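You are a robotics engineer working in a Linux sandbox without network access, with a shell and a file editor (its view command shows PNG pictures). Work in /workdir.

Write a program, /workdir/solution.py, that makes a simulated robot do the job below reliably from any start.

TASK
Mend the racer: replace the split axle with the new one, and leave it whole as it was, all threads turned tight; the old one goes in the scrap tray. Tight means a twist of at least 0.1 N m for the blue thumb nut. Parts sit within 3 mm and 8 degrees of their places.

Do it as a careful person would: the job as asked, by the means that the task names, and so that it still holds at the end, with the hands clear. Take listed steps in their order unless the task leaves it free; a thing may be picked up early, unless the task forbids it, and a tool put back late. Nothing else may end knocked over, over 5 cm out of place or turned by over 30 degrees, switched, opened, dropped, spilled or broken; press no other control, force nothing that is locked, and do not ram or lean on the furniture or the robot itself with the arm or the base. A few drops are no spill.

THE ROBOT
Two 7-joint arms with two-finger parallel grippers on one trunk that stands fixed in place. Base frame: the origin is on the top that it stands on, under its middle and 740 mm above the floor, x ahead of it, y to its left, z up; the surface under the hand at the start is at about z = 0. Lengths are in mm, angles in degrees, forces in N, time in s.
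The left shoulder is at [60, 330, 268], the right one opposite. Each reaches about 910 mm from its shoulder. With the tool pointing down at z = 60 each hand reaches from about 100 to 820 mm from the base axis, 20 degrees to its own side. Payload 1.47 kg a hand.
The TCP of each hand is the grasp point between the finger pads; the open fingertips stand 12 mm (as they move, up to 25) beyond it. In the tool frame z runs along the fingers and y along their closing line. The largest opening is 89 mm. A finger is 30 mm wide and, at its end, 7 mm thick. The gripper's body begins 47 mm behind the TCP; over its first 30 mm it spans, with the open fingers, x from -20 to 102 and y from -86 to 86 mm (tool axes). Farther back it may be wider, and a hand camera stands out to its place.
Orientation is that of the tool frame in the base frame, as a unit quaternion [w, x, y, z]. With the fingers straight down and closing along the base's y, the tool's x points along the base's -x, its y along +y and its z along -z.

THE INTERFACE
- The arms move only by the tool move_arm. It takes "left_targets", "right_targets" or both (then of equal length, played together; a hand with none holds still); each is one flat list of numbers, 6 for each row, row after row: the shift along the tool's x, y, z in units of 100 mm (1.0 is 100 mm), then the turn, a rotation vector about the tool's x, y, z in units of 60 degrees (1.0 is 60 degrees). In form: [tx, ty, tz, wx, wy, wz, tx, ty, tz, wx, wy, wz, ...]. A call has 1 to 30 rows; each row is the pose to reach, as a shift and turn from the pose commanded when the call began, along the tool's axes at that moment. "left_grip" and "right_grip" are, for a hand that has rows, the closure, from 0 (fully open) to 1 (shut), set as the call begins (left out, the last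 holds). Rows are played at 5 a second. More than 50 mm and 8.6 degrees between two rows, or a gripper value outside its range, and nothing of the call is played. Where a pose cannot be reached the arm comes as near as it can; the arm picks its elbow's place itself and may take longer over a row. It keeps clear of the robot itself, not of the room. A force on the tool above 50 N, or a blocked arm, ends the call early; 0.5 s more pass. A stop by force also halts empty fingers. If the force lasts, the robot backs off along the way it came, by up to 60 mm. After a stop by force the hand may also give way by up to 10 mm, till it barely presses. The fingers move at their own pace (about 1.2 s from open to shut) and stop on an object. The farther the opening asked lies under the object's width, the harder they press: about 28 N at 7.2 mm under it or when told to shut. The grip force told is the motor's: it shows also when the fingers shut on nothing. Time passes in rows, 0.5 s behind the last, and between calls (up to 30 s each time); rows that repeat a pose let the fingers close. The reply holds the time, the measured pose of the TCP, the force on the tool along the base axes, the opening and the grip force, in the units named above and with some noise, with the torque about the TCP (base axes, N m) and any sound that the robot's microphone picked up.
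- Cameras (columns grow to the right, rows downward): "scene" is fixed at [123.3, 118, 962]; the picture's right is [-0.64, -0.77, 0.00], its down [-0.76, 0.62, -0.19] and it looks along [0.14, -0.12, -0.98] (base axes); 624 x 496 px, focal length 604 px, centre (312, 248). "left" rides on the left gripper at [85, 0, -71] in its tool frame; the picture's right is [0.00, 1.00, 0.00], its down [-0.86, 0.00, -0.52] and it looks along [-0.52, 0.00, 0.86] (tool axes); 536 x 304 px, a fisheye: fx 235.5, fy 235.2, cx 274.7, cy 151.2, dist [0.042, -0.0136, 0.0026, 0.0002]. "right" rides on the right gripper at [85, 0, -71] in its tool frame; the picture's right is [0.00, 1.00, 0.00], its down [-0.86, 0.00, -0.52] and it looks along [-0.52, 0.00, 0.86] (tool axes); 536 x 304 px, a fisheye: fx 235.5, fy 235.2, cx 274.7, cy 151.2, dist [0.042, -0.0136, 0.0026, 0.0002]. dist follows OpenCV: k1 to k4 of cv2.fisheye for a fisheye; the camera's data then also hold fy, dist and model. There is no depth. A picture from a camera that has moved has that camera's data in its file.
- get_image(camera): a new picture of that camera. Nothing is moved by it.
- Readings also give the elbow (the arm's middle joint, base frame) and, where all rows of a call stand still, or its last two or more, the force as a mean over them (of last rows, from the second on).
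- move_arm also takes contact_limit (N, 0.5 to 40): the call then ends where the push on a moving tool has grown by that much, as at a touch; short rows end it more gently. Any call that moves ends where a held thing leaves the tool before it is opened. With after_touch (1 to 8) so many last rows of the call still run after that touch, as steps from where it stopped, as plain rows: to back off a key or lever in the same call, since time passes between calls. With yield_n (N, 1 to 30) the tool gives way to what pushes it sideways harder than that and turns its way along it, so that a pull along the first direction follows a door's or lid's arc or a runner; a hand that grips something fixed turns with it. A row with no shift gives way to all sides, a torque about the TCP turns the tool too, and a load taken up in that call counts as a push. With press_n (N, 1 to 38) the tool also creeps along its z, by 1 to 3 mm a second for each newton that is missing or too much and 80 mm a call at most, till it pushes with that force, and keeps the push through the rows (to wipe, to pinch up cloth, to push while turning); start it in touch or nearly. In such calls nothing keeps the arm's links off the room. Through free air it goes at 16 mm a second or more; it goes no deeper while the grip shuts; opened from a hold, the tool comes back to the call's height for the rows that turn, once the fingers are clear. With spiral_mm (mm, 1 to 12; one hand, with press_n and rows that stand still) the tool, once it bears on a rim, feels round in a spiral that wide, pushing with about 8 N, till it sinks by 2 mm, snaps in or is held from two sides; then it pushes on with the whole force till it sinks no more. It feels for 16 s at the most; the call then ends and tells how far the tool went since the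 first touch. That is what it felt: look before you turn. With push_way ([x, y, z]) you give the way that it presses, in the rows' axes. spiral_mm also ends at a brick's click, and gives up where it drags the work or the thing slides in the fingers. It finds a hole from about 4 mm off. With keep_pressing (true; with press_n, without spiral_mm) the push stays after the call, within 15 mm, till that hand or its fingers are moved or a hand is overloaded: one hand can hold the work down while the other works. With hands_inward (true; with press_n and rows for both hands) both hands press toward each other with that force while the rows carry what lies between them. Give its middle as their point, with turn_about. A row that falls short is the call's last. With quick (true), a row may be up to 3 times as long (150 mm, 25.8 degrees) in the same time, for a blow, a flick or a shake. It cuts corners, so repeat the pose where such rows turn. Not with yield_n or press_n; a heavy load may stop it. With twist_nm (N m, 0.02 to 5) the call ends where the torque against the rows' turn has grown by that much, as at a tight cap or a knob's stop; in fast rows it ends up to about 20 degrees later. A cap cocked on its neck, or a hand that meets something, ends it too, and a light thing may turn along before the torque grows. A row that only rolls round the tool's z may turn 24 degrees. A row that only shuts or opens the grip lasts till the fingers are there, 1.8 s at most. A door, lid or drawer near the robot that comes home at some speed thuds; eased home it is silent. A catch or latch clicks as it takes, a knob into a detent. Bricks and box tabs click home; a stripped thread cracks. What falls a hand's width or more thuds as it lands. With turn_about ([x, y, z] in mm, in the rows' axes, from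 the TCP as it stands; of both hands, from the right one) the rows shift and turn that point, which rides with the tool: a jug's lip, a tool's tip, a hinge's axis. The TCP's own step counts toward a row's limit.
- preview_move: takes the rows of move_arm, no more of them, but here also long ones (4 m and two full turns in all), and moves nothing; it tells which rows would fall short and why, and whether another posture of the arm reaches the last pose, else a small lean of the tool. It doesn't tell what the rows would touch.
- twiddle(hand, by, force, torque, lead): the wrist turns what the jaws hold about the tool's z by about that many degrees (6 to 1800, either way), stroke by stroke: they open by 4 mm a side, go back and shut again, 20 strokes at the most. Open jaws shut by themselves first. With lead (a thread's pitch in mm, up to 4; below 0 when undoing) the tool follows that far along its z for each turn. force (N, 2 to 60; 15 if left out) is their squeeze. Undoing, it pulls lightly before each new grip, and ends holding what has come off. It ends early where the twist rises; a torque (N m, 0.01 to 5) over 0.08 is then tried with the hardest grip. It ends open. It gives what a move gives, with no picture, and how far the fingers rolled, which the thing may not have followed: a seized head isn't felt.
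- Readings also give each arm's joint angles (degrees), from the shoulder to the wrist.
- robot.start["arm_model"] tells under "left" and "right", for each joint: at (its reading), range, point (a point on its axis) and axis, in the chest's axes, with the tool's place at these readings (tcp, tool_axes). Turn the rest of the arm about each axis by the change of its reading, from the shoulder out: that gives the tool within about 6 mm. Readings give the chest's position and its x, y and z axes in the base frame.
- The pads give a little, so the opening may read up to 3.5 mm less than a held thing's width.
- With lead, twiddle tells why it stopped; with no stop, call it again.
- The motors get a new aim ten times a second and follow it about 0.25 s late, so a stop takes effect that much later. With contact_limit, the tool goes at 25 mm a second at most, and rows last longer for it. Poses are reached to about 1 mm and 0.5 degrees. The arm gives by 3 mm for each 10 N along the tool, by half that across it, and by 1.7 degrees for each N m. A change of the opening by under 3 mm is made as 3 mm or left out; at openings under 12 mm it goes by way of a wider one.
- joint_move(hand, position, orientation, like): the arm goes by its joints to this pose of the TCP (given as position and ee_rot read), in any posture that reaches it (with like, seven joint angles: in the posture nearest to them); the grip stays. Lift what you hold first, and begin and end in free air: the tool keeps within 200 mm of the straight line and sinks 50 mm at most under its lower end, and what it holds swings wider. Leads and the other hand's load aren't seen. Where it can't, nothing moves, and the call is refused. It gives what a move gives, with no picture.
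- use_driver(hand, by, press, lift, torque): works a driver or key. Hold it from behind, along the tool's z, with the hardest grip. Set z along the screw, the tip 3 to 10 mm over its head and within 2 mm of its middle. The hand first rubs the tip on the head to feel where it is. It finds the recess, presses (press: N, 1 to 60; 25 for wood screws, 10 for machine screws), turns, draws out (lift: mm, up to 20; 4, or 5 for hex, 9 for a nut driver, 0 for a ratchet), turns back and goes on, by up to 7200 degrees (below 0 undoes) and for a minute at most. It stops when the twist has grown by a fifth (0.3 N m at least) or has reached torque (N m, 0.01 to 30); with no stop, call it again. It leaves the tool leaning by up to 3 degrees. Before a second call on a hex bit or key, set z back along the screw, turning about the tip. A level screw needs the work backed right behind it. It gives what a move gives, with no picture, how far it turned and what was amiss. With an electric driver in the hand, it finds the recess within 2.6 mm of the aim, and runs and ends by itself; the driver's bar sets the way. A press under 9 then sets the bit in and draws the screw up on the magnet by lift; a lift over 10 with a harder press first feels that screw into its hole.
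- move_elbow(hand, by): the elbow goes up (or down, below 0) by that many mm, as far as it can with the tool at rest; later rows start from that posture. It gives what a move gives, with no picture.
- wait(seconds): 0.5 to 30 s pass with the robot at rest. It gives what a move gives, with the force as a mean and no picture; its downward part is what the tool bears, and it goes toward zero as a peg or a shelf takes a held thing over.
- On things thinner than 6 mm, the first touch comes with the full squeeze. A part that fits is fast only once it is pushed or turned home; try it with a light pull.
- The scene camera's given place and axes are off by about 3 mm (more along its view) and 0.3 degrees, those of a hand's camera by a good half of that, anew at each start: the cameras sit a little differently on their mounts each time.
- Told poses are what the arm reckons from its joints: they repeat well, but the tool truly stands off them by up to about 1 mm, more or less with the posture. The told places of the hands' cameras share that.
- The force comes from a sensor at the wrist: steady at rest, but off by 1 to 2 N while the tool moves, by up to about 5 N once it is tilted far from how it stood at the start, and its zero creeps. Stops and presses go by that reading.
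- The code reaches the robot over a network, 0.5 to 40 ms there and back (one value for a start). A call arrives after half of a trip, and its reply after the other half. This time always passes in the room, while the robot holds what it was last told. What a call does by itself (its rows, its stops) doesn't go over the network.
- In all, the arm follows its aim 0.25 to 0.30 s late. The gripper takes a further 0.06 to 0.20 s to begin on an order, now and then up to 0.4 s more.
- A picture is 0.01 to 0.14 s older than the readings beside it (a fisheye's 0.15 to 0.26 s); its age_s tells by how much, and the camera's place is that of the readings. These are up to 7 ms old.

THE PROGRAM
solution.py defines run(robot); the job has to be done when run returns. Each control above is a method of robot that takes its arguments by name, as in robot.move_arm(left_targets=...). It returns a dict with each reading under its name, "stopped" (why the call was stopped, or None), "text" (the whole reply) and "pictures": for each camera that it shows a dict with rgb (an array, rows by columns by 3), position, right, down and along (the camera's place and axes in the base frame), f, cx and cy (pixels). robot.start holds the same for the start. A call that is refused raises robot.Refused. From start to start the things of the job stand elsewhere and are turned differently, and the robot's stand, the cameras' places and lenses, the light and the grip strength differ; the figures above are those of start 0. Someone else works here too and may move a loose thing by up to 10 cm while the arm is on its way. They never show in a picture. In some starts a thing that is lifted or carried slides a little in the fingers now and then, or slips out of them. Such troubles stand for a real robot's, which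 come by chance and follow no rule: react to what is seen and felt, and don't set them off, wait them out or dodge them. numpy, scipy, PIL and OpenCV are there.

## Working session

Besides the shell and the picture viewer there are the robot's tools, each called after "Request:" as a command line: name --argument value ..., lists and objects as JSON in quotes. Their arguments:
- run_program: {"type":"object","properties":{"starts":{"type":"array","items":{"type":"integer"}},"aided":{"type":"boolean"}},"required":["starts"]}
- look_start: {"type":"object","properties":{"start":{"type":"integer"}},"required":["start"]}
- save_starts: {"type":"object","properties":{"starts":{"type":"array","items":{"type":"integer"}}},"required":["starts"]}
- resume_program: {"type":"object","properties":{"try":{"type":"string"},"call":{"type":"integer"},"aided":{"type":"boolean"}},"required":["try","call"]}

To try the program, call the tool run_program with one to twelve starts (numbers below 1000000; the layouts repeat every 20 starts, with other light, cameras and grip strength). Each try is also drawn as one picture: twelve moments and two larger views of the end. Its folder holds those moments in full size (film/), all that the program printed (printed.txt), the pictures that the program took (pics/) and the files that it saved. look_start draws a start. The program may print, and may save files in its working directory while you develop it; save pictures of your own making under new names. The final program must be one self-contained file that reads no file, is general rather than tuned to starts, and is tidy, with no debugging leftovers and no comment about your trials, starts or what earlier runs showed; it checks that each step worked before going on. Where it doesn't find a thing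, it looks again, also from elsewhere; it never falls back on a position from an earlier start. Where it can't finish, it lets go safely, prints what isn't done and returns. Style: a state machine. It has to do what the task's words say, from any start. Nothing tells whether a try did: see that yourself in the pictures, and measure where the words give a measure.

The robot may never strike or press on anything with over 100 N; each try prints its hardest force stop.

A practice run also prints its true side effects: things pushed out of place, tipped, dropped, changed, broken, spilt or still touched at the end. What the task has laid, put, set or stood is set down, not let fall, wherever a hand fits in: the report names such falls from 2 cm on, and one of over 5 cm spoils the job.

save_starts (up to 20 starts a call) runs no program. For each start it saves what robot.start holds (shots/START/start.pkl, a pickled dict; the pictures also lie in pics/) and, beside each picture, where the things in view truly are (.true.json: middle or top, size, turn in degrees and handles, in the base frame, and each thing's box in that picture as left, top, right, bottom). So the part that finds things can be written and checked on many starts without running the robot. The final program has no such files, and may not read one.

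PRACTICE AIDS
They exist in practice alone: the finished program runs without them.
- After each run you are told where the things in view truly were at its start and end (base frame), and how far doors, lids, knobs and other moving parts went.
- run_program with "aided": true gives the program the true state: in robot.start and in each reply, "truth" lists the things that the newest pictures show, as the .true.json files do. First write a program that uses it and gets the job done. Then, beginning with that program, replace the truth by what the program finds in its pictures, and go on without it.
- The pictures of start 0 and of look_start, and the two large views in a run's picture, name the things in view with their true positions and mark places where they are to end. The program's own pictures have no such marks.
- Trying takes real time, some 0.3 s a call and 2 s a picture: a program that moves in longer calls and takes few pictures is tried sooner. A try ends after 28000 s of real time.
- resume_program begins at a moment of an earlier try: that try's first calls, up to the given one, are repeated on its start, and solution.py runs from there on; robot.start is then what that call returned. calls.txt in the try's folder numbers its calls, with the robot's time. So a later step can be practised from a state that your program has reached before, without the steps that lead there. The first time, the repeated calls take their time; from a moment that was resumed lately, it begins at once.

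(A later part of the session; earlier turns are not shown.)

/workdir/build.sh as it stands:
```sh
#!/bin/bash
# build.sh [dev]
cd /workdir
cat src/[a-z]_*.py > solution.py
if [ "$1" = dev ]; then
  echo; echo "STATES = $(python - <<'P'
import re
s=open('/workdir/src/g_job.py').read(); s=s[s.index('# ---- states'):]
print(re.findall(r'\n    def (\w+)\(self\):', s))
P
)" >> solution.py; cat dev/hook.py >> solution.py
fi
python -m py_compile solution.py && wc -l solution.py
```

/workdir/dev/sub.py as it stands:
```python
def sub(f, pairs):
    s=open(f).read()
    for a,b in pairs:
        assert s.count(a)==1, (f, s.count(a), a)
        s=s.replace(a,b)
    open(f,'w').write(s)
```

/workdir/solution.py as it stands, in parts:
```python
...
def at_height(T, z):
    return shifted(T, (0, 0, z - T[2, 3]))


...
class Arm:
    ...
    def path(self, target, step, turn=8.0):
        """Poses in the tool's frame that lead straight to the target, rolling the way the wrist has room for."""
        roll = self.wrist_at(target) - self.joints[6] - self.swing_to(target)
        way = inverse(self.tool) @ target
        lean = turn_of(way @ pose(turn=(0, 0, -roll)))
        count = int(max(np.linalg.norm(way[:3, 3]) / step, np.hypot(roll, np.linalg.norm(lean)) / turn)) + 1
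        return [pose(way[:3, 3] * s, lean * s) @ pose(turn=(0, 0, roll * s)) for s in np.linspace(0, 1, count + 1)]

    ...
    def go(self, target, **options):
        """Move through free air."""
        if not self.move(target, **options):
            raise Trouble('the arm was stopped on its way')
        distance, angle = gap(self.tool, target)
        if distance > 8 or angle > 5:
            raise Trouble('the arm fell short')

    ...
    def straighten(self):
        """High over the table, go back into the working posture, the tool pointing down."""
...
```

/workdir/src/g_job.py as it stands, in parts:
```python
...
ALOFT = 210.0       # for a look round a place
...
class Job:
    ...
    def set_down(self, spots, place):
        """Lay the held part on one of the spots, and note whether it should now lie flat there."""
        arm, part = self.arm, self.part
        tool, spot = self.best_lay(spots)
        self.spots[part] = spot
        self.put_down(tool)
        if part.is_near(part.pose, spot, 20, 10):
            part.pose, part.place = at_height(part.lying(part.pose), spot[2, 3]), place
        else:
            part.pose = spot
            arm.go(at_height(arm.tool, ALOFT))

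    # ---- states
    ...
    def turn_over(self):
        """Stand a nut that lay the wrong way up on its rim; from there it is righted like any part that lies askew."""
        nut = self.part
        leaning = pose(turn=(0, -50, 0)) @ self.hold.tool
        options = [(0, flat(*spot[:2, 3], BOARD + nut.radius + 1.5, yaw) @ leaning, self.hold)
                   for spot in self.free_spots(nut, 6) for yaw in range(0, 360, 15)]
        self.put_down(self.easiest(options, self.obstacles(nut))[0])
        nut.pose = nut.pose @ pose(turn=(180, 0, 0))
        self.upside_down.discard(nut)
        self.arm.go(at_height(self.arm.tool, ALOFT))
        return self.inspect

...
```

```bash
cd /workdir && cat src/d_vision.py src/e_search.py
```

```text
# --------------------------------------------------------------------------------------------- vision

BOARD_RGB = np.array([146.0, 123.0, 95.0], np.float32)
COLOURS = ['green', 'blue', 'red', 'dark', 'white', 'yellow', 'hidden']     # the most telling first
PLANAR = (6, 6, 0, 0, 0, 6)             # spreads of shift and turn for a thing that lies flat
AFLOAT = (6, 6, 6, 0, 0, 6)             # the same with its height in doubt
TUMBLED = (6, 6, 6, 8, 8, 8)            # for one that lies anyhow
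MOUNT = (3, 3, 3, 0.4, 0.4, 0.4)        # and for the camera on its mount


def ramp(values, low, high):
    return np.clip((values - low) / (high - low), 0, 1)


def sample(image, pixels):
    xy = np.asarray(pixels, np.float32)
    return cv2.remap(image, xy[..., 0], xy[..., 1], cv2.INTER_LINEAR)


def paint(image, pixels, value):
    """Fill the convex hull of the pixels."""
    cv2.fillConvexPoly(image, cv2.convexHull(pixels.round().astype(np.int32)), value)


def balanced(rgb):
    """The picture with its colour cast and exposure evened out on the brown board."""
    rgb = rgb.astype(np.float32)
    r, g, b = np.moveaxis(rgb, 2, 0)
    board = (r > 60) & (r - b > 0.17 * r) & (r - b < 0.55 * r) & (g - b > 0.3 * (r - b)) & (r > g)
    if board.sum() < 2000:
        return rgb
    return rgb * BOARD_RGB / np.median(rgb[board], axis=0)


def colour_maps(rgb):
    """For each colour of the kit, how well each pixel matches it (0 to 1)."""
    r, g, b = np.moveaxis(cv2.GaussianBlur(rgb, (0, 0), 0.6), 2, 0)
    maps = {'green': ramp((g - np.maximum(r, b)) / (g + 15), 0.05, 0.2),
            'blue': ramp((b - np.maximum(r, g)) / (b + 15), 0.18, 0.33),
            'red': ramp((r - np.maximum(g, b)) / (r + 15), 0.3, 0.48),
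            'yellow': ramp((np.minimum(r, g) - b) / (r + 15), 0.28, 0.42)}
    warm = ramp((r - b) / (r + 15), 0.05, 0.2)
    grey = (1 - warm) * (1 - maps['green']) * (1 - maps['blue'])
    light = ramp((r + g + b) / 3, 65, 115)
    maps.update(white=grey * light, dark=grey * (1 - light))
    return maps


def told_camera(picture):
    T = pose(picture['position'])
    T[:3, :3] = Rotation.from_matrix(np.c_[picture['right'], picture['down'], picture['along']]).as_matrix()
    return T


class Shot:
    """One picture: its colours, its camera, and the robot's own fingers, which hide a part of it."""

    def __init__(self, picture, camera, fingers=()):
        self.camera, self.fingers = camera, list(fingers)
        self.focal = np.array([picture['f'], picture.get('fy', picture['f'])])
        self.centre = np.array([picture['cx'], picture['cy']]) - 0.5
        self.dist = picture['dist'] if picture.get('model') == 'fisheye' else None
        self.rgb = balanced(picture['rgb'])
        self.maps = colour_maps(self.rgb)
        self.frame = np.zeros(self.rgb.shape[:2], np.float32)
        self.frame[2:-2, 2:-2] = 1
        if self.dist is not None:
            rows, columns = np.indices(self.frame.shape)
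            self.frame[np.hypot(columns - self.centre[0], rows - self.centre[1]) > 1.1 * self.focal[0]] = 0
            self.frame[-20:] = 0

    def pixels(self, points, camera=None):
        q = apply(inverse(self.camera if camera is None else camera), points)
        if self.dist is None:
            return self.centre + self.focal * q[..., :2] / q[..., 2:]
        radius = np.linalg.norm(q[..., :2], axis=-1, keepdims=True) + 1e-9
        angle = np.arctan2(radius, q[..., 2:])
        bent = angle * (1 + sum(k * angle ** (2 * i + 2) for i, k in enumerate(self.dist)))
        return self.centre + self.focal * bent * q[..., :2] / radius

    def cast(self, points, z):
        """Where the lines of sight through the points meet the level plane at z."""
        eye = self.camera[:3, 3]
        return eye[:2] + (points[:, :2] - eye[:2]) * (eye[2] - z) / np.maximum(eye[2] - points[:, 2:], 5.0)

    def first_hits(self, points, solids):
        """For each point, the number of the solid that its line of sight meets first (one more for none)."""
        eye = self.camera[:3, 3]
        depths = [np.full(len(points), 1e6) for _ in range(len(solids) + 1)]
        for i, (_, solid) in enumerate(solids):
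            planes = ConvexHull(solid).equations
            slopes = (points - eye) @ planes[:, :3].T + 1e-12
            crossings = -(planes[:, :3] @ eye + planes[:, 3]) / slopes
            enter = np.where(slopes < 0, crossings, 0).max(axis=1)
            leave = np.where(slopes > 0, crossings, np.inf).min(axis=1)
            depths[i] = np.where(enter < leave, enter, np.inf)
        return np.argmin(depths, axis=0)

    def visible(self, solids=()):
        """The pixels that neither the fingers nor these solids cover."""
        seen = self.frame.copy()
        for _, solid in self.fingers + list(solids):
            paint(seen, self.pixels(solid), 0)
        return seen


def outline(shot, solids, others):
    """Where the solids should show a change of colour: rows of solid, corner, next corner and fraction."""
    z = corners(solids)[:, 2].mean()
    marks, spots, normals = [], [], []
    for i, (colour, solid) in enumerate(solids):
        if colour in ('hidden', 'yellow'):
            continue
        shadow = shot.cast(solid, z)
        ring = cv2.convexHull(shadow.astype(np.float32), returnPoints=False)[:, 0]
        for a, b in zip(ring, np.roll(ring, -1)):
            along = shadow[b] - shadow[a]
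            length = np.linalg.norm(along)
            count = int(length / 2 + 0.6)
            for fraction in (np.arange(count) + 0.5) / max(count, 1):
                marks.append((i, a, b, fraction))
                spots.append((*(shadow[a] + fraction * along), z))
                normals.append((along[1] / length, -along[0] / length, 0))
    scene = solids + list(others) + shot.fingers
    colours = np.array([colour for colour, _ in scene] + [''])
    spots, normals = np.array(spots), np.array(normals)
    inner, outer = shot.first_hits(np.vstack([spots - normals, spots + 1.2 * normals]), scene).reshape(2, -1)
    telling = (colours[outer] != colours[inner]) & (colours[outer] != 'hidden')
    return [mark for mark, solid, tells in zip(marks, inner, telling) if tells and solid == mark[0]]


def match_edges(shot, solids, marks, reach):
    """Seek each outline point across its edge: points, normals, pixels found, and how sure each one is."""
    starts, ends = (np.array([solids[m[0]][1][m[k]] for m in marks]) for k in (1, 2))
    points = starts + np.array([m[3] for m in marks])[:, None] * (ends - starts)
    expected = shot.pixels(points)
    along = shot.pixels(points + 0.01 * (ends - starts)) - expected
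    normals = np.c_[along[:, 1], -along[:, 0]] / np.linalg.norm(along, axis=1, keepdims=True)
    middles = shot.pixels(np.array([solid.mean(0) for _, solid in solids]))[[m[0] for m in marks]]
    normals *= np.sign(np.sum(normals * (expected - middles), axis=1, keepdims=True))

    offsets = np.arange(-reach - 2.5, reach + 2.6, 0.5)
    lines = expected[:, None] + offsets[:, None] * normals[:, None]
    colours = np.array([solids[m[0]][0] for m in marks])
    match = np.zeros(lines.shape[:2], np.float32)
    for colour in set(colours):
        match[colours == colour] = sample(shot.maps[colour], lines[colours == colour])
    kernel = np.r_[np.ones(5), 0, -np.ones(5)][None] / 5
    drop = cv2.filter2D(match, -1, kernel)[:, 5:-5]
    best = np.argmax(drop - 0.15 * (offsets[5:-5] / reach) ** 2, axis=1)
    index = np.arange(len(marks))
    sure = ramp(drop[index, best], 0.15, 0.5)

    window = best[:, None] + np.arange(11)
    rgb = sample(shot.rgb, lines)[index[:, None], window]
    contrast = rgb[:, :1] - rgb[:, -1:]
    inside = np.sum((rgb - rgb[:, -1:]) * contrast, axis=2) / (np.sum(contrast ** 2, axis=2) + 1e-6)
    offset = offsets[best + 5] + 0.5 * np.sum(np.clip(inside, 0, 1) - 0.5, axis=1)
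    in_view = sample(shot.frame, lines)[index[:, None], window].min(axis=1) > 0.9
    found = expected + offset[:, None] * normals
    return points[in_view], normals[in_view], found[in_view], sure[in_view]


def fit(shots, shape, guess, spread=PLANAR, others=(), calibrate=False, reaches=(12, 8, 5, 3, 2), within=2.0):
    """Move a shape from its guessed pose till its outline lies on the pictures' edges.

    spread tells how far it may shift and turn along its own axes (0: not at all). With calibrate the
    camera's mount is fitted too. Gives the pose, the share of the outline that agrees to within so many
    pixels, and the mount's change.
    """
    spreads = np.r_[spread, MOUNT if calibrate else np.zeros(6)]
    free = np.flatnonzero(spreads)
    x = np.zeros(12)
    cameras = [shot.camera for shot in shots]
    agreement = 0.0

    def misses(x, edges):
        T, mount = guess @ pose(x[:3], x[3:6]), pose(x[6:9], x[9:])
        return np.concatenate([np.sum((shot.pixels(apply(T, own), camera @ mount) - found) * normals, axis=1)
                               for shot, camera, own, normals, found, _ in edges])

    for reach in reaches:
        T = guess @ pose(x[:3], x[3:6])
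        solids, edges = placed(T, shape), []
        for shot, camera in zip(shots, cameras):
            marks = outline(shot, solids, others)
            if marks:
                points, *rest = match_edges(shot, solids, marks, reach)
                edges.append((shot, camera, apply(inverse(T), points), *rest))
        sure = np.concatenate([edge[-1] for edge in edges] + [[]])
        if sure.sum() < 8:
            return guess, 0.0, np.eye(4)
        for _ in range(4):
            miss = misses(x, edges)
            slopes = np.array([(misses(x + 0.05 * np.eye(12)[k], edges) - miss) / 0.05 for k in free]).T
            weights = sure / 3 / (1 + (miss / (0.35 * reach)) ** 2)
            normal = slopes.T @ (slopes * weights[:, None]) + np.diag(spreads[free] ** -2.0)
            x[free] -= np.linalg.solve(normal, slopes.T @ (weights * miss) + x[free] / spreads[free] ** 2)
        agreement = float(np.mean(sure * (np.abs(misses(x, edges)) < within)))
        for shot, camera in zip(shots, cameras):
            shot.camera = camera @ pose(x[6:9], x[9:])
    return guess @ pose(x[:3], x[3:6]), agreement, pose(x[6:9], x[9:])


class Plan:
    """A shot redrawn as a square plan of the level plane at z."""

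    def __init__(self, shot, centre, half, z, step):
        self.shot, self.z, self.step = shot, z, step
        self.size = 2 * int(half / step) + 1
        self.low = np.asarray(centre, float)[:2] - step * (self.size // 2)

    def blank(self):
        return np.zeros((self.size, self.size), np.uint8)

    def place(self, rows, columns):
        return np.stack([self.low[0] + columns * self.step, self.low[1] + rows * self.step, self.z + 0 * rows], axis=-1)

    def view(self, images):
        pixels = self.shot.pixels(self.place(*np.indices((self.size, self.size))))
        return np.dstack([sample(image, pixels) for image in images])

    def cover(self, image, solids, value):
        """Paint the ground under the solids."""
        for _, solid in solids:
            paint(image, (solid[:, :2] - self.low) / self.step, value)
        return image

    def stencil(self, solids, colours):
        """Weights that reward each colour where the solids show it, and punish it right around them."""
        painted = self.blank()
        for colour, solid in sorted(solids, key=lambda item: item[1][:, 2].max()):
            cells = (self.shot.cast(solid, self.z) - self.low) / self.step
            label = colours.index(colour) + 1 if colour in colours else 255
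            cv2.fillConvexPoly(painted, cv2.convexHull((cells * 16).round().astype(np.int32)), label, shift=4)
        layers, total = [], 0.0
        for label in range(1, len(colours) + 1):
            inside = (painted == label).astype(np.float32)
            around = cv2.dilate(inside, np.ones((9, 9), np.uint8)) * (painted == 0)
            weight = np.sqrt(inside.sum())
            layers.append(weight * (inside / max(inside.sum(), 1) - around / max(around.sum(), 1)))
            total += weight
        return np.dstack(layers).astype(np.float32) / np.float32(total)


def search(shot, thing, centre, half, others, allowed):
    """Allowed poses at which the thing may lie flat within a square about the centre, the likeliest first."""
    colours = [c for c in COLOURS[:5] if c in dict(thing.shape)][:4]
    step = np.clip(thing.radius / 25, 1.5, 4.0)
    level = thing.rest + corners(thing.shape)[:, 2].mean()
    near = Plan(shot, centre, thing.radius + 10 * step, level, step)
    wide = Plan(shot, centre, thing.radius + 10 * step + half, level, step)
    visible = shot.visible(others)
    image = wide.view([shot.maps[colour] * visible for colour in colours])
    yaws = np.arange(0, max(thing.period, 1), 7.5)
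    stencils = [near.stencil(placed(flat(*centre[:2], thing.rest, yaw), thing.shape), colours) for yaw in yaws]
    scores = np.array([cv2.matchTemplate(image, stencil, cv2.TM_CCORR) for stencil in stencils])
    best, found = scores.max(axis=0), []
    while len(found) < 4 and best.max() > 0.35:
        row, column = np.unravel_index(np.argmax(best), best.shape)
        x, y, _ = wide.place(row + near.size // 2, column + near.size // 2)
        guess = flat(x, y, thing.rest, yaws[np.argmax(scores[:, row, column])])
        if allowed(guess):
            T, agreement, _ = fit([shot], thing.shape, guess, thing.spread(PLANAR), others)
            found.append((best[row, column] + agreement, T))
        cv2.circle(best, (int(column), int(row)), int(thing.radius / step), 0, -1)
    return sorted(found, key=lambda item: -item[0])


def skin(shape, random, count=240):
    """A sample of a shape's surface, denser on its rarer colours."""
    places, normals, colours = surface(shape)
    colours = np.array([COLOURS.index(colour) for colour in colours])
    odds = np.bincount(colours)[colours] ** -0.6
    picks = random.choice(len(colours), count, replace=False, p=odds / odds.sum())
    return places[picks], normals[picks], colours[picks]


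class Evidence:
    """How much each pixel of a shot speaks for or against a thing of each colour, besides the known others."""

    def __init__(self, shot, others):
        self.shot = shot
        labels = np.full(shot.frame.shape, 255, np.uint8)
        for colour, solid in sorted(others, key=lambda item: item[1][:, 2].max()):
            paint(labels, shot.pixels(solid), COLOURS.index(colour))
        visible = shot.visible()
        seen = np.array([shot.maps[colour] for colour in COLOURS[:-1]])
        known = np.array([cv2.dilate(np.float32(labels == i), np.ones((3, 3))) for i in range(len(seen))])
        window = (int(100 * shot.focal[0] / shot.camera[2, 3]),) * 2
        bare_table = cv2.blur(shot.maps['white'] * visible, window) > 0.45 * cv2.blur(visible, window)
        known[COLOURS.index('white'), bare_table] = 1
        as_expected = np.minimum((seen * known).sum(axis=0), 1)
        maps = (seen * (1 - known) - (1 - seen) * (1 - 0.6 * as_expected)) * visible
        self.maps = np.array([cv2.GaussianBlur(image, (0, 0), 1.0) for image in maps])

    def at(self, points, colours):
        columns, rows = np.moveaxis(self.shot.pixels(points).round().astype(int), -1, 0)
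        return self.maps[colours, rows.clip(0, self.maps.shape[1] - 1), columns.clip(0, self.maps.shape[2] - 1)]


def hunt(shots, part, centre, half, others):
    """The pose of a part that lies anyhow in a square about the centre, and the share of its outline that agrees.

    Random poses on the patches of its main colour are bred toward a match with the shots; the best ones are fitted.
    """
    random = np.random.default_rng(0)
    places, normals, colours = skin(part.shape, random)
    places = places - middle(part.shape)
    views = [Evidence(shot, others) for shot in shots]

    def rate(turns, shifts):
        matrices = turns.as_matrix()
        points = places @ matrices.transpose(0, 2, 1) + shifts[:, None]
        scores = 0.03 * np.minimum(points[..., 2].min(axis=1), 0)
        for view in views:
            sight = np.einsum('kij,ki->kj', matrices, view.shot.camera[:3, 3] - shifts)
            facing = np.maximum(sight @ normals.T, 0) / np.linalg.norm(sight, axis=1, keepdims=True)
            scores += 4 * np.mean(facing * view.at(points, colours), axis=1) / len(views)
        return scores

    count, brood, main = 6000, 24, colours.min()
    grid = np.mgrid[-half:half:3, -half:half:3, 6:110:5].reshape(3, -1).T + (*centre[:2], 0)
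    odds = np.mean([np.maximum(view.at(grid, main), 0) for view in views], axis=0) ** 6 + 1e-9
    level = Rotation.from_euler('xz', random.integers(0, (4, 360), (count, 2)) * (90, 1), degrees=True)
    turns = Rotation.from_rotvec(random.normal(size=(count, 3)) * random.choice((0, 0.3, 1), (count, 1))) * level
    patches = grid[random.choice(len(grid), count, p=odds / odds.sum())]
    shifts = patches - turns.apply(random.choice(places[colours == main], count))
    scores = rate(turns, shifts)
    arms = 2 * np.sqrt(places.var(axis=0).sum() - places.var(axis=0))
    for size, reach in zip(np.linspace(90, 24, 12).astype(int), np.geomspace(8, 1.5, 12)):
        parents = np.argsort(-scores)[:size].repeat(brood)
        steps = random.normal(0, reach, (len(parents), 6)) * random.integers(0, 2, (len(parents), 6))
        steps[::brood] = 0
        turns, shifts = turns[parents] * Rotation.from_rotvec(steps[:, 3:] / arms), shifts[parents] + steps[:, :3]
        scores = rate(turns, shifts)
        best = np.arange(size) * brood + scores.reshape(size, brood).argmax(axis=1)
        turns, shifts, scores = turns[best], shifts[best], scores[best]

    guesses, found = [], []
    for i in np.argsort(-scores):
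        for flip in (0, 180):
            T = pose(shifts[i], turns[i].as_rotvec(degrees=True)) @ pose(turn=(flip, 0, 0)) @ pose(-middle(part.shape))
            if len(guesses) < 6 and not any(part.is_near(T, other, 8, 20) for other in guesses):
                guesses.append(T)
    if part.shape is NUT:       # it makes much the same patch when it stands on its rim
        guesses += [flat(*guesses[0][:3, 3], yaw) @ pose(turn=(90, 0, 0)) for yaw in range(0, 180, 30)]
    for T in guesses:
        T, agreement, _ = fit(shots, part.shape, T, part.spread(TUMBLED), others, reaches=(8, 5, 3, 3, 2))
        closeness = fit(shots, part.shape, T, part.spread(TUMBLED), others, reaches=(2,), within=0.5)[1]
        score = rate(Rotation.from_matrix([T[:3, :3]]), apply(T, [middle(part.shape)]))[0]
        found.append((score + agreement + 2 * closeness, T, agreement * (score > 0)))
    return max(found, key=lambda item: item[0])[1:]
```

View /workdir/runs/029_start58/film.png

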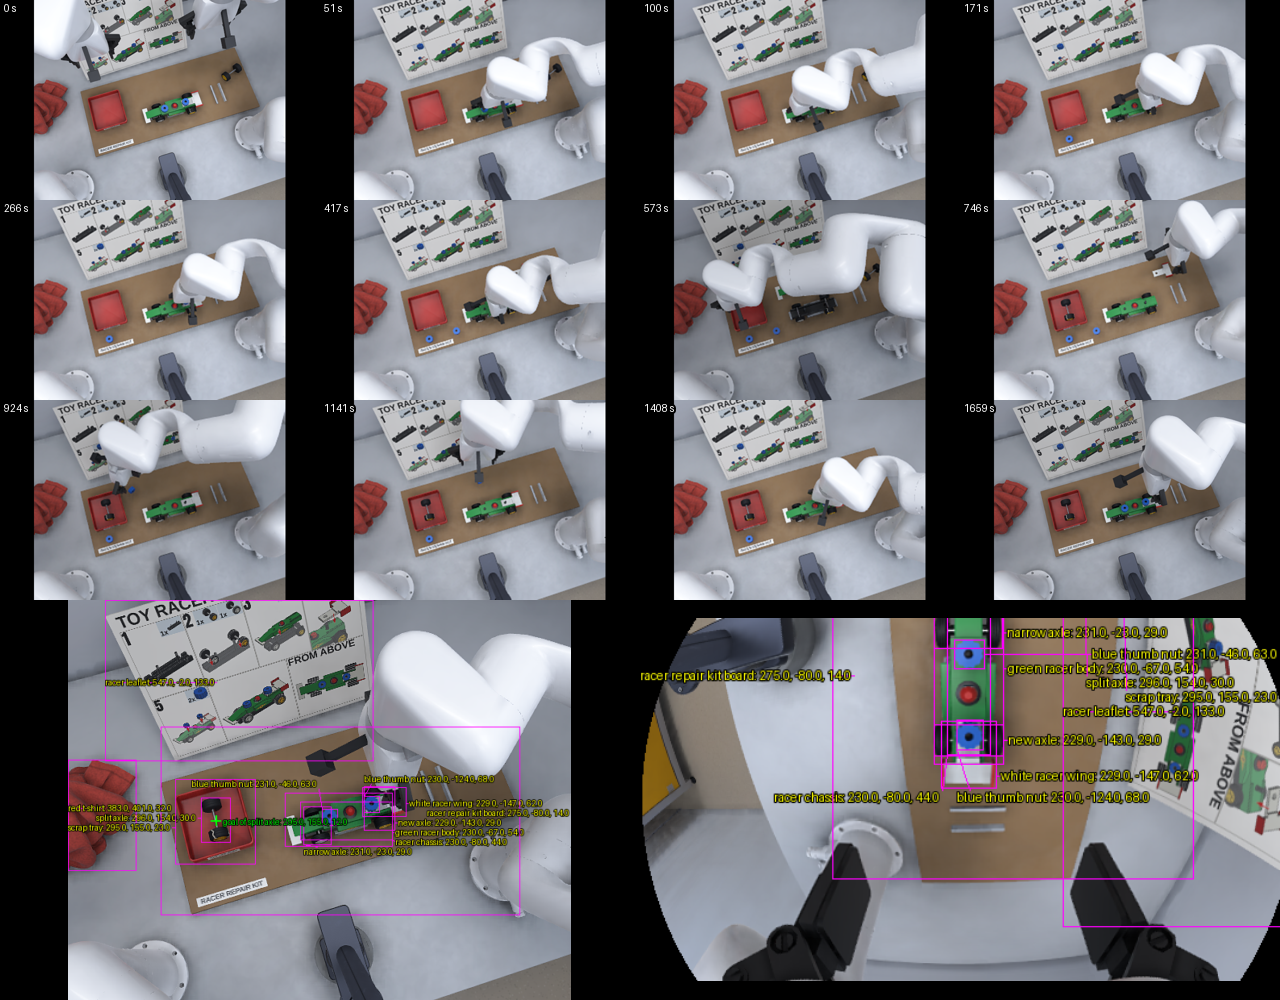

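```bash
cd /workdir && cp -r src src_029 && python - <<'P'
import sys; sys.path.insert(0,'dev')
from sub import sub
sub('src/g_job.py', [("""            part.pose = spot
            arm.go(at_height(arm.tool, ALOFT))
""", """            part.pose = spot
            arm.straighten()
"""), ("""        self.upside_down.discard(nut)
        self.arm.go(at_height(self.arm.tool, ALOFT))
""", """        self.upside_down.discard(nut)
        self.arm.straighten()
""")])
P
diff -r src src_029; ./build.sh; grep -n "open(\|pickle\|truth" solution.py; python -m pyflakes solution.py 2>&1 | head
```

```text
diff -r src/g_job.py src_029/g_job.py
437c437
<             arm.straighten()
---
>             arm.go(at_height(arm.tool, ALOFT))
590c590
<         self.arm.straighten()
---
>         self.arm.go(at_height(self.arm.tool, ALOFT))
1536 solution.py
python3.13: No module named pyflakes
```

Request:
run_program --starts '[100,101,102,103,104,105,106,107,108,109]'

```text
start 100: the program ran to its end; ended at 797 s after 468 calls; force stops 0; side effects: none; picture: runs/030_start100/film.png
truly, at the start (base frame, mm): narrow axle middle [280.0, 28.0, 29.0], turned -90.0 degrees; new axle middle [324.0, -290.0, 26.0], turned -57.0 degrees; green racer body middle [280.0, -17.0, 54.0], turned -90.0 degrees; white racer wing middle [280.0, -97.0, 62.0], turned -90.0 degrees; blue thumb nut middle [280.0, 4.0, 63.0], turned -90.0 degrees; blue thumb nut middle [280.0, -74.0, 68.0], turned -90.0 degrees; split axle middle [280.0, -92.0, 29.0], turned -90.0 degrees; scrap tray top [345.0, 205.0, 12.0], turned -90.0 degrees; racer leaflet middle [601.0, -99.0, 133.0], turned -95.0 degrees; scrap tray middle [345.0, 205.0, 23.0], turned -90.0 degrees; racer repair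 kit board middle [325.0, -30.0, 14.0], turned -90.0 degrees; racer chassis middle [280.0, -30.0, 44.0], turned -90.0 degrees; red t-shirt middle [433.0, 451.0, 32.0], its own corners (two of the hem, then the upper outer ends) [[354.0, 446.0, 1.0], [426.0, 456.0, 1.0], [482.0, 353.0, 1.0], [378.0, 528.0, 1.0]], the middle of its top edge [516.0, 429.0, 5.0], 20% lying open
truly, at the end (base frame, mm): narrow axle middle [280.0, 29.0, 29.0], turned -90.0 degrees; new axle middle [280.0, -91.0, 29.0], turned 90.0 degrees; green racer body middle [280.0, -17.0, 54.0], turned -90.0 degrees; white racer wing middle [281.0, -97.0, 62.0], turned -89.0 degrees; blue thumb nut middle [281.0, 4.0, 63.0], turned 161.0 degrees; blue thumb nut middle [280.0, -74.0, 68.0], turned 44.0 degrees; split axle middle [346.0, 204.0, 30.0], turned -90.0 degrees; scrap tray top [345.0, 205.0, 12.0], turned -90.0 degrees; racer chassis middle [280.0, -30.0, 44.0], turned -91.0 degrees; racer repair kit board middle [325.0, -30.0, 14.0], turned -90.0 degrees; red t-shirt middle [433.0, 451.0, 32.0], its own corners (two of the hem, then the upper outer ends) [[354.0, 446.0, 1.0], [426.0, 456.0, 1.0], [482.0, 353.0, 1.0], [378.0, 528.0, 1.0]], the middle of its top edge [516.0, 429.0, 5.0], 20% lying open; racer leaflet middle [601.0, -99.0, 133.0], turned -95.0 degrees; scrap tray middle [345.0, 205.0, 23.0], turned -90.0 degrees; blue plug middle [187.0, 662.0, 6.0], turned -90.0 degrees
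The racer is whole again with its new axle and tight nuts; the split axle is in the scrap tray.

start 101: the program ran to its end; ended at 789 s after 475 calls; force stops 0; side effects: none; picture: runs/030_start101/film.png
truly, at the start (base frame, mm): narrow axle middle [230.0, -22.0, 29.0], turned -90.0 degrees; new axle middle [243.0, -323.0, 26.0], turned -139.0 degrees; green racer body middle [230.0, -66.0, 54.0], turned -90.0 degrees; white racer wing middle [230.0, -146.0, 62.0], turned -90.0 degrees; blue thumb nut middle [230.0, -46.0, 63.0], turned -90.0 degrees; blue thumb nut middle [230.0, -124.0, 68.0], turned -90.0 degrees; split axle middle [230.0, -142.0, 29.0], turned -90.0 degrees; scrap tray top [295.0, 155.0, 12.0], turned -90.0 degrees; scrap tray middle [295.0, 155.0, 23.0], turned -90.0 degrees; racer leaflet middle [548.0, -94.0, 133.0], turned -93.0 degrees; racer chassis middle [230.0, -80.0, 44.0], turned -90.0 degrees; racer repair kit board middle [275.0, -80.0, 14.0], turned -90.0 degrees; red t-shirt middle [383.0, 401.0, 32.0], its own corners (two of the hem, then the upper outer ends) [[304.0, 397.0, 1.0], [376.0, 406.0, 1.0], [432.0, 303.0, 1.0], [328.0, 478.0, 1.0]], the middle of its top edge [466.0, 380.0, 5.0], 20% lying open
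truly, at the end (base frame, mm): narrow axle middle [230.0, -22.0, 29.0], turned -89.0 degrees; new axle middle [231.0, -142.0, 29.0], turned -90.0 degrees; green racer body middle [231.0, -67.0, 54.0], turned -91.0 degrees; white racer wing middle [229.0, -146.0, 62.0], turned -92.0 degrees; blue thumb nut middle [231.0, -46.0, 63.0], turned 89.0 degrees; blue thumb nut middle [230.0, -124.0, 68.0], turned -35.0 degrees; split axle middle [297.0, 154.0, 30.0], turned -90.0 degrees; scrap tray top [295.0, 155.0, 12.0], turned -90.0 degrees; racer chassis middle [230.0, -80.0, 44.0], turned -91.0 degrees; racer repair kit board middle [275.0, -80.0, 14.0], turned -90.0 degrees; red t-shirt middle [383.0, 401.0, 32.0], its own corners (two of the hem, then the upper outer ends) [[304.0, 397.0, 1.0], [376.0, 406.0, 1.0], [432.0, 303.0, 1.0], [328.0, 478.0, 1.0]], the middle of its top edge [466.0, 380.0, 5.0], 20% lying open; racer leaflet middle [548.0, -94.0, 133.0], turned -93.0 degrees; scrap tray middle [295.0, 155.0, 23.0], turned -90.0 degrees; blue plug middle [137.0, 612.0, 6.0], turned -90.0 degrees
The racer is whole again with its new axle and tight nuts; the split axle is in the scrap tray.

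start 102: the program ran to its end; ended at 825 s after 495 calls; force stops 0; side effects: none; picture: runs/030_start102/film.png
truly, at the start (base frame, mm): narrow axle middle [230.0, -122.0, 29.0], turned -90.0 degrees; new axle middle [299.0, -420.0, 26.0], turned 49.0 degrees; green racer body middle [230.0, -166.0, 54.0], turned -90.0 degrees; white racer wing middle [230.0, -246.0, 62.0], turned -90.0 degrees; blue thumb nut middle [230.0, -146.0, 63.0], turned -90.0 degrees; blue thumb nut middle [230.0, -224.0, 68.0], turned -90.0 degrees; split axle middle [230.0, -242.0, 29.0], turned -90.0 degrees; scrap tray top [295.0, 55.0, 12.0], turned -90.0 degrees; racer leaflet middle [555.0, -197.0, 133.0], turned -87.0 degrees; scrap tray middle [295.0, 55.0, 23.0], turned -90.0 degrees; racer repair kit board middle [275.0, -180.0, 14.0], turned -90.0 degrees; racer chassis middle [230.0, -180.0, 44.0], turned -90.0 degrees; red t-shirt middle [383.0, 301.0, 32.0], its own corners (two of the hem, then the upper outer ends) [[304.0, 297.0, 1.0], [376.0, 306.0, 1.0], [432.0, 203.0, 1.0], [328.0, 378.0, 1.0]], the middle of its top edge [466.0, 280.0, 5.0], 20% lying open
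truly, at the end (base frame, mm): narrow axle middle [231.0, -122.0, 29.0], turned -90.0 degrees; new axle middle [230.0, -242.0, 29.0], turned 89.0 degrees; green racer body middle [231.0, -166.0, 54.0], turned -91.0 degrees; white racer wing middle [230.0, -246.0, 62.0], turned -91.0 degrees; blue thumb nut middle [231.0, -146.0, 63.0], turned -82.0 degrees; blue thumb nut middle [230.0, -224.0, 68.0], turned 25.0 degrees; split axle middle [297.0, 55.0, 30.0], turned -90.0 degrees; scrap tray top [295.0, 55.0, 12.0], turned -90.0 degrees; racer chassis middle [230.0, -180.0, 44.0], turned -91.0 degrees; racer repair kit board middle [275.0, -180.0, 14.0], turned -90.0 degrees; racer leaflet middle [555.0, -197.0, 133.0], turned -87.0 degrees; scrap tray middle [295.0, 55.0, 23.0], turned -90.0 degrees; red t-shirt middle [383.0, 301.0, 32.0], its own corners (two of the hem, then the upper outer ends) [[304.0, 297.0, 1.0], [376.0, 306.0, 1.0], [432.0, 203.0, 1.0], [328.0, 378.0, 1.0]], the middle of its top edge [466.0, 280.0, 5.0], 20% lying open
take_back: the rear nut is on its thread, but does not get tight
The racer is whole again with its new axle and tight nuts; the split axle is in the scrap tray.

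start 103: the program ran to its end; ended at 781 s after 472 calls; force stops 0; side effects: none; picture: runs/030_start103/film.png
truly, at the start (base frame, mm): narrow axle middle [280.0, -72.0, 29.0], turned -90.0 degrees; new axle middle [362.0, -384.0, 26.0], turned 142.0 degrees; green racer body middle [280.0, -116.0, 54.0], turned -90.0 degrees; white racer wing middle [280.0, -196.0, 62.0], turned -90.0 degrees; blue thumb nut middle [280.0, -96.0, 63.0], turned -90.0 degrees; blue thumb nut middle [280.0, -174.0, 68.0], turned -90.0 degrees; split axle middle [280.0, -192.0, 29.0], turned -90.0 degrees; scrap tray top [345.0, 105.0, 12.0], turned -90.0 degrees; scrap tray middle [345.0, 105.0, 23.0], turned -90.0 degrees; racer leaflet middle [584.0, -75.0, 133.0], turned -89.0 degrees; racer chassis middle [280.0, -130.0, 44.0], turned -90.0 degrees; racer repair kit board middle [325.0, -130.0, 14.0], turned -90.0 degrees; red t-shirt middle [433.0, 351.0, 32.0], its own corners (two of the hem, then the upper outer ends) [[354.0, 347.0, 1.0], [426.0, 356.0, 1.0], [482.0, 253.0, 1.0], [378.0, 428.0, 1.0]], the middle of its top edge [516.0, 330.0, 5.0], 20% lying open
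truly, at the end (base frame, mm): narrow axle middle [281.0, -72.0, 29.0], turned -91.0 degrees; new axle middle [280.0, -193.0, 29.0], turned -90.0 degrees; green racer body middle [281.0, -117.0, 54.0], turned -91.0 degrees; white racer wing middle [279.0, -197.0, 62.0], turned -91.0 degrees; blue thumb nut middle [281.0, -96.0, 63.0], turned 60.0 degrees; blue thumb nut middle [280.0, -174.0, 68.0], turned -19.0 degrees; split axle middle [347.0, 105.0, 30.0], turned -90.0 degrees; scrap tray top [345.0, 105.0, 12.0], turned -90.0 degrees; racer chassis middle [280.0, -130.0, 44.0], turned -91.0 degrees; racer repair kit board middle [325.0, -130.0, 14.0], turned -90.0 degrees; racer leaflet middle [584.0, -75.0, 133.0], turned -89.0 degrees; red t-shirt middle [433.0, 351.0, 32.0], its own corners (two of the hem, then the upper outer ends) [[354.0, 347.0, 1.0], [426.0, 356.0, 1.0], [482.0, 253.0, 1.0], [378.0, 428.0, 1.0]], the middle of its top edge [516.0, 330.0, 5.0], 20% lying open; scrap tray middle [345.0, 105.0, 23.0], turned -90.0 degrees; blue plug middle [187.0, 562.0, 6.0], turned -90.0 degrees; blue plug middle [187.0, 608.0, 6.0], turned -90.0 degrees; blue lead middle [70.0, 585.0, 2.0]
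The racer is whole again with its new axle and tight nuts; the split axle is in the scrap tray.

start 104: the program ran to its end; ended at 805 s after 474 calls; force stops 0; side effects: none; picture: runs/030_start104/film.png
truly, at the start (base frame, mm): narrow axle middle [230.0, -22.0, 29.0], turned -90.0 degrees; new axle middle [267.0, -354.0, 26.0], turned 171.0 degrees; green racer body middle [230.0, -66.0, 54.0], turned -90.0 degrees; white racer wing middle [230.0, -146.0, 62.0], turned -90.0 degrees; blue thumb nut middle [230.0, -46.0, 63.0], turned -90.0 degrees; blue thumb nut middle [230.0, -124.0, 68.0], turned -90.0 degrees; split axle middle [230.0, -142.0, 29.0], turned -90.0 degrees; scrap tray top [295.0, 155.0, 12.0], turned -90.0 degrees; racer leaflet middle [540.0, -62.0, 133.0], turned -84.0 degrees; scrap tray middle [295.0, 155.0, 23.0], turned -90.0 degrees; racer chassis middle [230.0, -80.0, 44.0], turned -90.0 degrees; racer repair kit board middle [275.0, -80.0, 14.0], turned -90.0 degrees
truly, at the end (base frame, mm): narrow axle middle [232.0, -22.0, 29.0], turned -90.0 degrees; new axle middle [230.0, -142.0, 29.0], turned -91.0 degrees; green racer body middle [231.0, -67.0, 54.0], turned -91.0 degrees; white racer wing middle [229.0, -147.0, 62.0], turned -91.0 degrees; blue thumb nut middle [231.0, -46.0, 63.0], turned 41.0 degrees; blue thumb nut middle [230.0, -124.0, 68.0], turned -166.0 degrees; split axle middle [297.0, 155.0, 30.0], turned -90.0 degrees; scrap tray top [295.0, 155.0, 12.0], turned -90.0 degrees; racer chassis middle [230.0, -80.0, 44.0], turned -91.0 degrees; racer repair kit board middle [275.0, -80.0, 14.0], turned -90.0 degrees; red t-shirt middle [383.0, 401.0, 32.0], its own corners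 (two of the hem, then the upper outer ends) [[304.0, 397.0, 1.0], [376.0, 406.0, 1.0], [432.0, 303.0, 1.0], [328.0, 478.0, 1.0]], the middle of its top edge [466.0, 380.0, 5.0], 20% lying open; racer leaflet middle [540.0, -62.0, 133.0], turned -84.0 degrees; scrap tray middle [295.0, 155.0, 23.0], turned -90.0 degrees; blue plug middle [137.0, 658.0, 6.0], turned -90.0 degrees
The racer is whole again with its new axle and tight nuts; the split axle is in the scrap tray.

start 105: the program ran to its end; ended at 872 s after 523 calls; force stops 0; side effects: none; picture: runs/030_start105/film.png
truly, at the start (base frame, mm): narrow axle middle [280.0, -72.0, 29.0], turned -90.0 degrees; new axle middle [311.0, -392.0, 26.0], turned -135.0 degrees; green racer body middle [280.0, -117.0, 54.0], turned -90.0 degrees; white racer wing middle [280.0, -197.0, 62.0], turned -90.0 degrees; blue thumb nut middle [280.0, -96.0, 63.0], turned -90.0 degrees; blue thumb nut middle [280.0, -174.0, 68.0], turned -90.0 degrees; split axle middle [280.0, -192.0, 29.0], turned -90.0 degrees; scrap tray top [345.0, 105.0, 12.0], turned -90.0 degrees; racer leaflet middle [603.0, -182.0, 133.0], turned -90.0 degrees; scrap tray middle [345.0, 105.0, 23.0], turned -90.0 degrees; racer chassis middle [280.0, -130.0, 44.0], turned -90.0 degrees; racer repair kit board middle [325.0, -130.0, 14.0], turned -90.0 degrees; red t-shirt middle [433.0, 351.0, 32.0], its own corners (two of the hem, then the upper outer ends) [[354.0, 346.0, 1.0], [426.0, 356.0, 1.0], [482.0, 253.0, 1.0], [378.0, 428.0, 1.0]], the middle of its top edge [516.0, 329.0, 5.0], 20% lying open
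truly, at the end (base frame, mm): narrow axle middle [281.0, -72.0, 29.0], turned -91.0 degrees; new axle middle [279.0, -192.0, 29.0], turned -91.0 degrees; green racer body middle [280.0, -117.0, 54.0], turned -91.0 degrees; white racer wing middle [278.0, -196.0, 62.0], turned -91.0 degrees; blue thumb nut middle [280.0, -96.0, 63.0], turned -28.0 degrees; blue thumb nut middle [279.0, -174.0, 68.0], turned -41.0 degrees; split axle middle [346.0, 105.0, 30.0], turned -91.0 degrees; scrap tray top [345.0, 105.0, 12.0], turned -90.0 degrees; racer chassis middle [280.0, -130.0, 44.0], turned -91.0 degrees; racer repair kit board middle [325.0, -130.0, 14.0], turned -90.0 degrees; racer leaflet middle [603.0, -182.0, 133.0], turned -90.0 degrees; red t-shirt middle [433.0, 351.0, 32.0], its own corners (two of the hem, then the upper outer ends) [[354.0, 346.0, 1.0], [426.0, 356.0, 1.0], [482.0, 253.0, 1.0], [378.0, 428.0, 1.0]], the middle of its top edge [516.0, 329.0, 5.0], 20% lying open; scrap tray middle [345.0, 105.0, 23.0], turned -90.0 degrees
lay_aside: the arm was stopped on its way
The racer is whole again with its new axle and tight nuts; the split axle is in the scrap tray.

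start 106: the program ran to its end; ended at 736 s after 456 calls; force stops 0; side effects: none; picture: runs/030_start106/film.png
truly, at the start (base frame, mm): narrow axle middle [230.0, -22.0, 29.0], turned -90.0 degrees; new axle middle [315.0, -322.0, 26.0], turned 86.0 degrees; green racer body middle [230.0, -67.0, 54.0], turned -90.0 degrees; white racer wing middle [230.0, -147.0, 62.0], turned -90.0 degrees; blue thumb nut middle [230.0, -46.0, 63.0], turned -90.0 degrees; blue thumb nut middle [230.0, -124.0, 68.0], turned -90.0 degrees; split axle middle [230.0, -142.0, 29.0], turned -90.0 degrees; scrap tray top [295.0, 155.0, 12.0], turned -90.0 degrees; racer leaflet middle [552.0, -20.0, 133.0], turned -87.0 degrees; scrap tray middle [295.0, 155.0, 23.0], turned -90.0 degrees; racer chassis middle [230.0, -80.0, 44.0], turned -90.0 degrees; racer repair kit board middle [275.0, -80.0, 14.0], turned -90.0 degrees; red t-shirt middle [383.0, 401.0, 32.0], its own corners (two of the hem, then the upper outer ends) [[304.0, 396.0, 1.0], [376.0, 406.0, 1.0], [432.0, 303.0, 1.0], [328.0, 478.0, 1.0]], the middle of its top edge [466.0, 379.0, 5.0], 20% lying open
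truly, at the end (base frame, mm): narrow axle middle [230.0, -22.0, 29.0], turned -91.0 degrees; new axle middle [230.0, -143.0, 29.0], turned 90.0 degrees; green racer body middle [230.0, -67.0, 54.0], turned -91.0 degrees; white racer wing middle [229.0, -147.0, 62.0], turned -91.0 degrees; blue thumb nut middle [230.0, -46.0, 63.0], turned 108.0 degrees; blue thumb nut middle [229.0, -124.0, 68.0], turned -85.0 degrees; split axle middle [296.0, 155.0, 30.0], turned -90.0 degrees; scrap tray top [295.0, 155.0, 12.0], turned -90.0 degrees; racer chassis middle [230.0, -80.0, 44.0], turned -91.0 degrees; racer repair kit board middle [275.0, -80.0, 14.0], turned -90.0 degrees; red t-shirt middle [383.0, 401.0, 32.0], its own corners (two of the hem, then the upper outer ends) [[304.0, 396.0, 1.0], [376.0, 406.0, 1.0], [432.0, 303.0, 1.0], [328.0, 478.0, 1.0]], the middle of its top edge [466.0, 379.0, 5.0], 20% lying open; racer leaflet middle [552.0, -20.0, 133.0], turned -87.0 degrees; scrap tray middle [295.0, 155.0, 23.0], turned -90.0 degrees
The racer is whole again with its new axle and tight nuts; the split axle is in the scrap tray.

start 107: the program ran to its end; ended at 776 s after 474 calls; force stops 0; side effects: none; picture: runs/030_start107/film.png
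truly, at the start (base frame, mm): narrow axle middle [230.0, -22.0, 29.0], turned -90.0 degrees; new axle middle [228.0, -359.0, 26.0], turned -138.0 degrees; green racer body middle [230.0, -66.0, 54.0], turned -90.0 degrees; white racer wing middle [230.0, -146.0, 62.0], turned -90.0 degrees; blue thumb nut middle [230.0, -46.0, 63.0], turned -90.0 degrees; blue thumb nut middle [230.0, -124.0, 68.0], turned -90.0 degrees; split axle middle [230.0, -142.0, 29.0], turned -90.0 degrees; scrap tray top [295.0, 155.0, 12.0], turned -90.0 degrees; racer leaflet middle [546.0, -42.0, 133.0], turned -86.0 degrees; scrap tray middle [295.0, 155.0, 23.0], turned -90.0 degrees; racer repair kit board middle [275.0, -80.0, 14.0], turned -90.0 degrees; racer chassis middle [230.0, -80.0, 44.0], turned -90.0 degrees; red t-shirt middle [383.0, 401.0, 32.0], its own corners (two of the hem, then the upper outer ends) [[304.0, 397.0, 1.0], [376.0, 406.0, 1.0], [432.0, 303.0, 1.0], [328.0, 478.0, 1.0]], the middle of its top edge [466.0, 380.0, 5.0], 20% lying open
truly, at the end (base frame, mm): narrow axle middle [231.0, -22.0, 29.0], turned -90.0 degrees; new axle middle [230.0, -142.0, 29.0], turned -90.0 degrees; green racer body middle [230.0, -67.0, 54.0], turned -91.0 degrees; white racer wing middle [230.0, -146.0, 62.0], turned -91.0 degrees; blue thumb nut middle [231.0, -46.0, 63.0], turned 102.0 degrees; blue thumb nut middle [230.0, -124.0, 68.0], turned -39.0 degrees; split axle middle [296.0, 155.0, 30.0], turned -90.0 degrees; scrap tray top [295.0, 155.0, 12.0], turned -90.0 degrees; racer chassis middle [230.0, -80.0, 44.0], turned -91.0 degrees; racer repair kit board middle [275.0, -80.0, 14.0], turned -90.0 degrees; red t-shirt middle [383.0, 401.0, 32.0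], its own corners (two of the hem, then the upper outer ends) [[304.0, 397.0, 1.0], [376.0, 406.0, 1.0], [432.0, 303.0, 1.0], [328.0, 478.0, 1.0]], the middle of its top edge [466.0, 380.0, 5.0], 20% lying open; racer leaflet middle [546.0, -42.0, 133.0], turned -86.0 degrees; scrap tray middle [295.0, 155.0, 23.0], turned -90.0 degrees; blue plug middle [137.0, 612.0, 6.0], turned -90.0 degrees; blue plug middle [137.0, 658.0, 6.0], turned -90.0 degrees
The racer is whole again with its new axle and tight nuts; the split axle is in the scrap tray.

start 108: the program ran to its end; ended at 781 s after 472 calls; force stops 0; side effects: none; picture: runs/030_start108/film.png
truly, at the start (base frame, mm): narrow axle middle [280.0, 28.0, 29.0], turned -90.0 degrees; new axle middle [290.0, -215.0, 26.0], turned -90.0 degrees; green racer body middle [280.0, -16.0, 54.0], turned -90.0 degrees; white racer wing middle [280.0, -96.0, 62.0], turned -90.0 degrees; blue thumb nut middle [280.0, 4.0, 63.0], turned -90.0 degrees; blue thumb nut middle [280.0, -74.0, 68.0], turned -90.0 degrees; split axle middle [280.0, -92.0, 29.0], turned -90.0 degrees; scrap tray top [345.0, 205.0, 12.0], turned -90.0 degrees; scrap tray middle [345.0, 205.0, 23.0], turned -90.0 degrees; racer chassis middle [280.0, -30.0, 44.0], turned -90.0 degrees; racer repair kit board middle [325.0, -30.0, 14.0], turned -90.0 degrees; racer leaflet middle [583.0, -6.0, 133.0], turned -88.0 degrees; red t-shirt middle [433.0, 451.0, 32.0], its own corners (two of the hem, then the upper outer ends) [[354.0, 447.0, 1.0], [426.0, 456.0, 1.0], [482.0, 353.0, 1.0], [378.0, 528.0, 1.0]], the middle of its top edge [516.0, 430.0, 5.0], 20% lying open
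truly, at the end (base frame, mm): narrow axle middle [280.0, 29.0, 29.0], turned -90.0 degrees; new axle middle [280.0, -91.0, 29.0], turned -90.0 degrees; green racer body middle [280.0, -16.0, 54.0], turned -89.0 degrees; white racer wing middle [281.0, -96.0, 62.0], turned -89.0 degrees; blue thumb nut middle [280.0, 4.0, 63.0], turned 165.0 degrees; blue thumb nut middle [280.0, -74.0, 68.0], turned 58.0 degrees; split axle middle [346.0, 206.0, 30.0], turned -90.0 degrees; scrap tray top [345.0, 205.0, 12.0], turned -90.0 degrees; racer chassis middle [280.0, -30.0, 44.0], turned -90.0 degrees; racer repair kit board middle [325.0, -30.0, 14.0], turned -90.0 degrees; racer leaflet middle [583.0, -6.0, 133.0], turned -88.0 degrees; red t-shirt middle [433.0, 451.0, 32.0], its own corners (two of the hem, then the upper outer ends) [[354.0, 447.0, 1.0], [426.0, 456.0, 1.0], [482.0, 353.0, 1.0], [378.0, 528.0, 1.0]], the middle of its top edge [516.0, 430.0, 5.0], 20% lying open; scrap tray middle [345.0, 205.0, 23.0], turned -90.0 degrees; blue plug middle [187.0, 662.0, 6.0], turned -90.0 degrees; blue plug middle [187.0, 708.0, 6.0], turned -90.0 degrees
The racer is whole again with its new axle and tight nuts; the split axle is in the scrap tray.

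start 109: the program ran to its end; ended at 799 s after 469 calls; force stops 0; side effects: none; picture: runs/030_start109/film.png
truly, at the start (base frame, mm): narrow axle middle [280.0, -72.0, 29.0], turned -90.0 degrees; new axle middle [275.0, -413.0, 26.0], turned 126.0 degrees; green racer body middle [280.0, -116.0, 54.0], turned -90.0 degrees; white racer wing middle [280.0, -196.0, 62.0], turned -90.0 degrees; blue thumb nut middle [280.0, -96.0, 63.0], turned -90.0 degrees; blue thumb nut middle [280.0, -174.0, 68.0], turned -90.0 degrees; split axle middle [280.0, -192.0, 29.0], turned -90.0 degrees; scrap tray top [345.0, 105.0, 12.0], turned -90.0 degrees; scrap tray middle [345.0, 105.0, 23.0], turned -90.0 degrees; racer chassis middle [280.0, -130.0, 44.0], turned -90.0 degrees; racer leaflet middle [600.0, -137.0, 133.0], turned -95.0 degrees; racer repair kit board middle [325.0, -130.0, 14.0], turned -90.0 degrees
truly, at the end (base frame, mm): narrow axle middle [279.0, -72.0, 29.0], turned -91.0 degrees; new axle middle [280.0, -192.0, 29.0], turned -91.0 degrees; green racer body middle [281.0, -116.0, 54.0], turned -90.0 degrees; white racer wing middle [280.0, -196.0, 62.0], turned -90.0 degrees; blue thumb nut middle [281.0, -96.0, 63.0], turned 56.0 degrees; blue thumb nut middle [280.0, -174.0, 68.0], turned -42.0 degrees; split axle middle [347.0, 105.0, 30.0], turned -90.0 degrees; scrap tray top [345.0, 105.0, 12.0], turned -90.0 degrees; racer chassis middle [280.0, -130.0, 44.0], turned -91.0 degrees; racer repair kit board middle [325.0, -130.0, 14.0], turned -90.0 degrees; racer leaflet middle [600.0, -137.0, 133.0], turned -95.0 degrees; scrap tray middle [345.0, 105.0, 23.0], turned -90.0 degrees; red t-shirt middle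 [433.0, 351.0, 32.0], its own corners (two of the hem, then the upper outer ends) [[354.0, 347.0, 1.0], [426.0, 356.0, 1.0], [482.0, 253.0, 1.0], [378.0, 428.0, 1.0]], the middle of its top edge [516.0, 330.0, 5.0], 20% lying open; blue plug middle [187.0, 562.0, 6.0], turned -90.0 degrees; blue plug middle [187.0, 608.0, 6.0], turned -90.0 degrees; green plug middle [190.0, 672.0, 6.0], turned -90.0 degrees
The racer is whole again with its new axle and tight nuts; the split axle is in the scrap tray.
```

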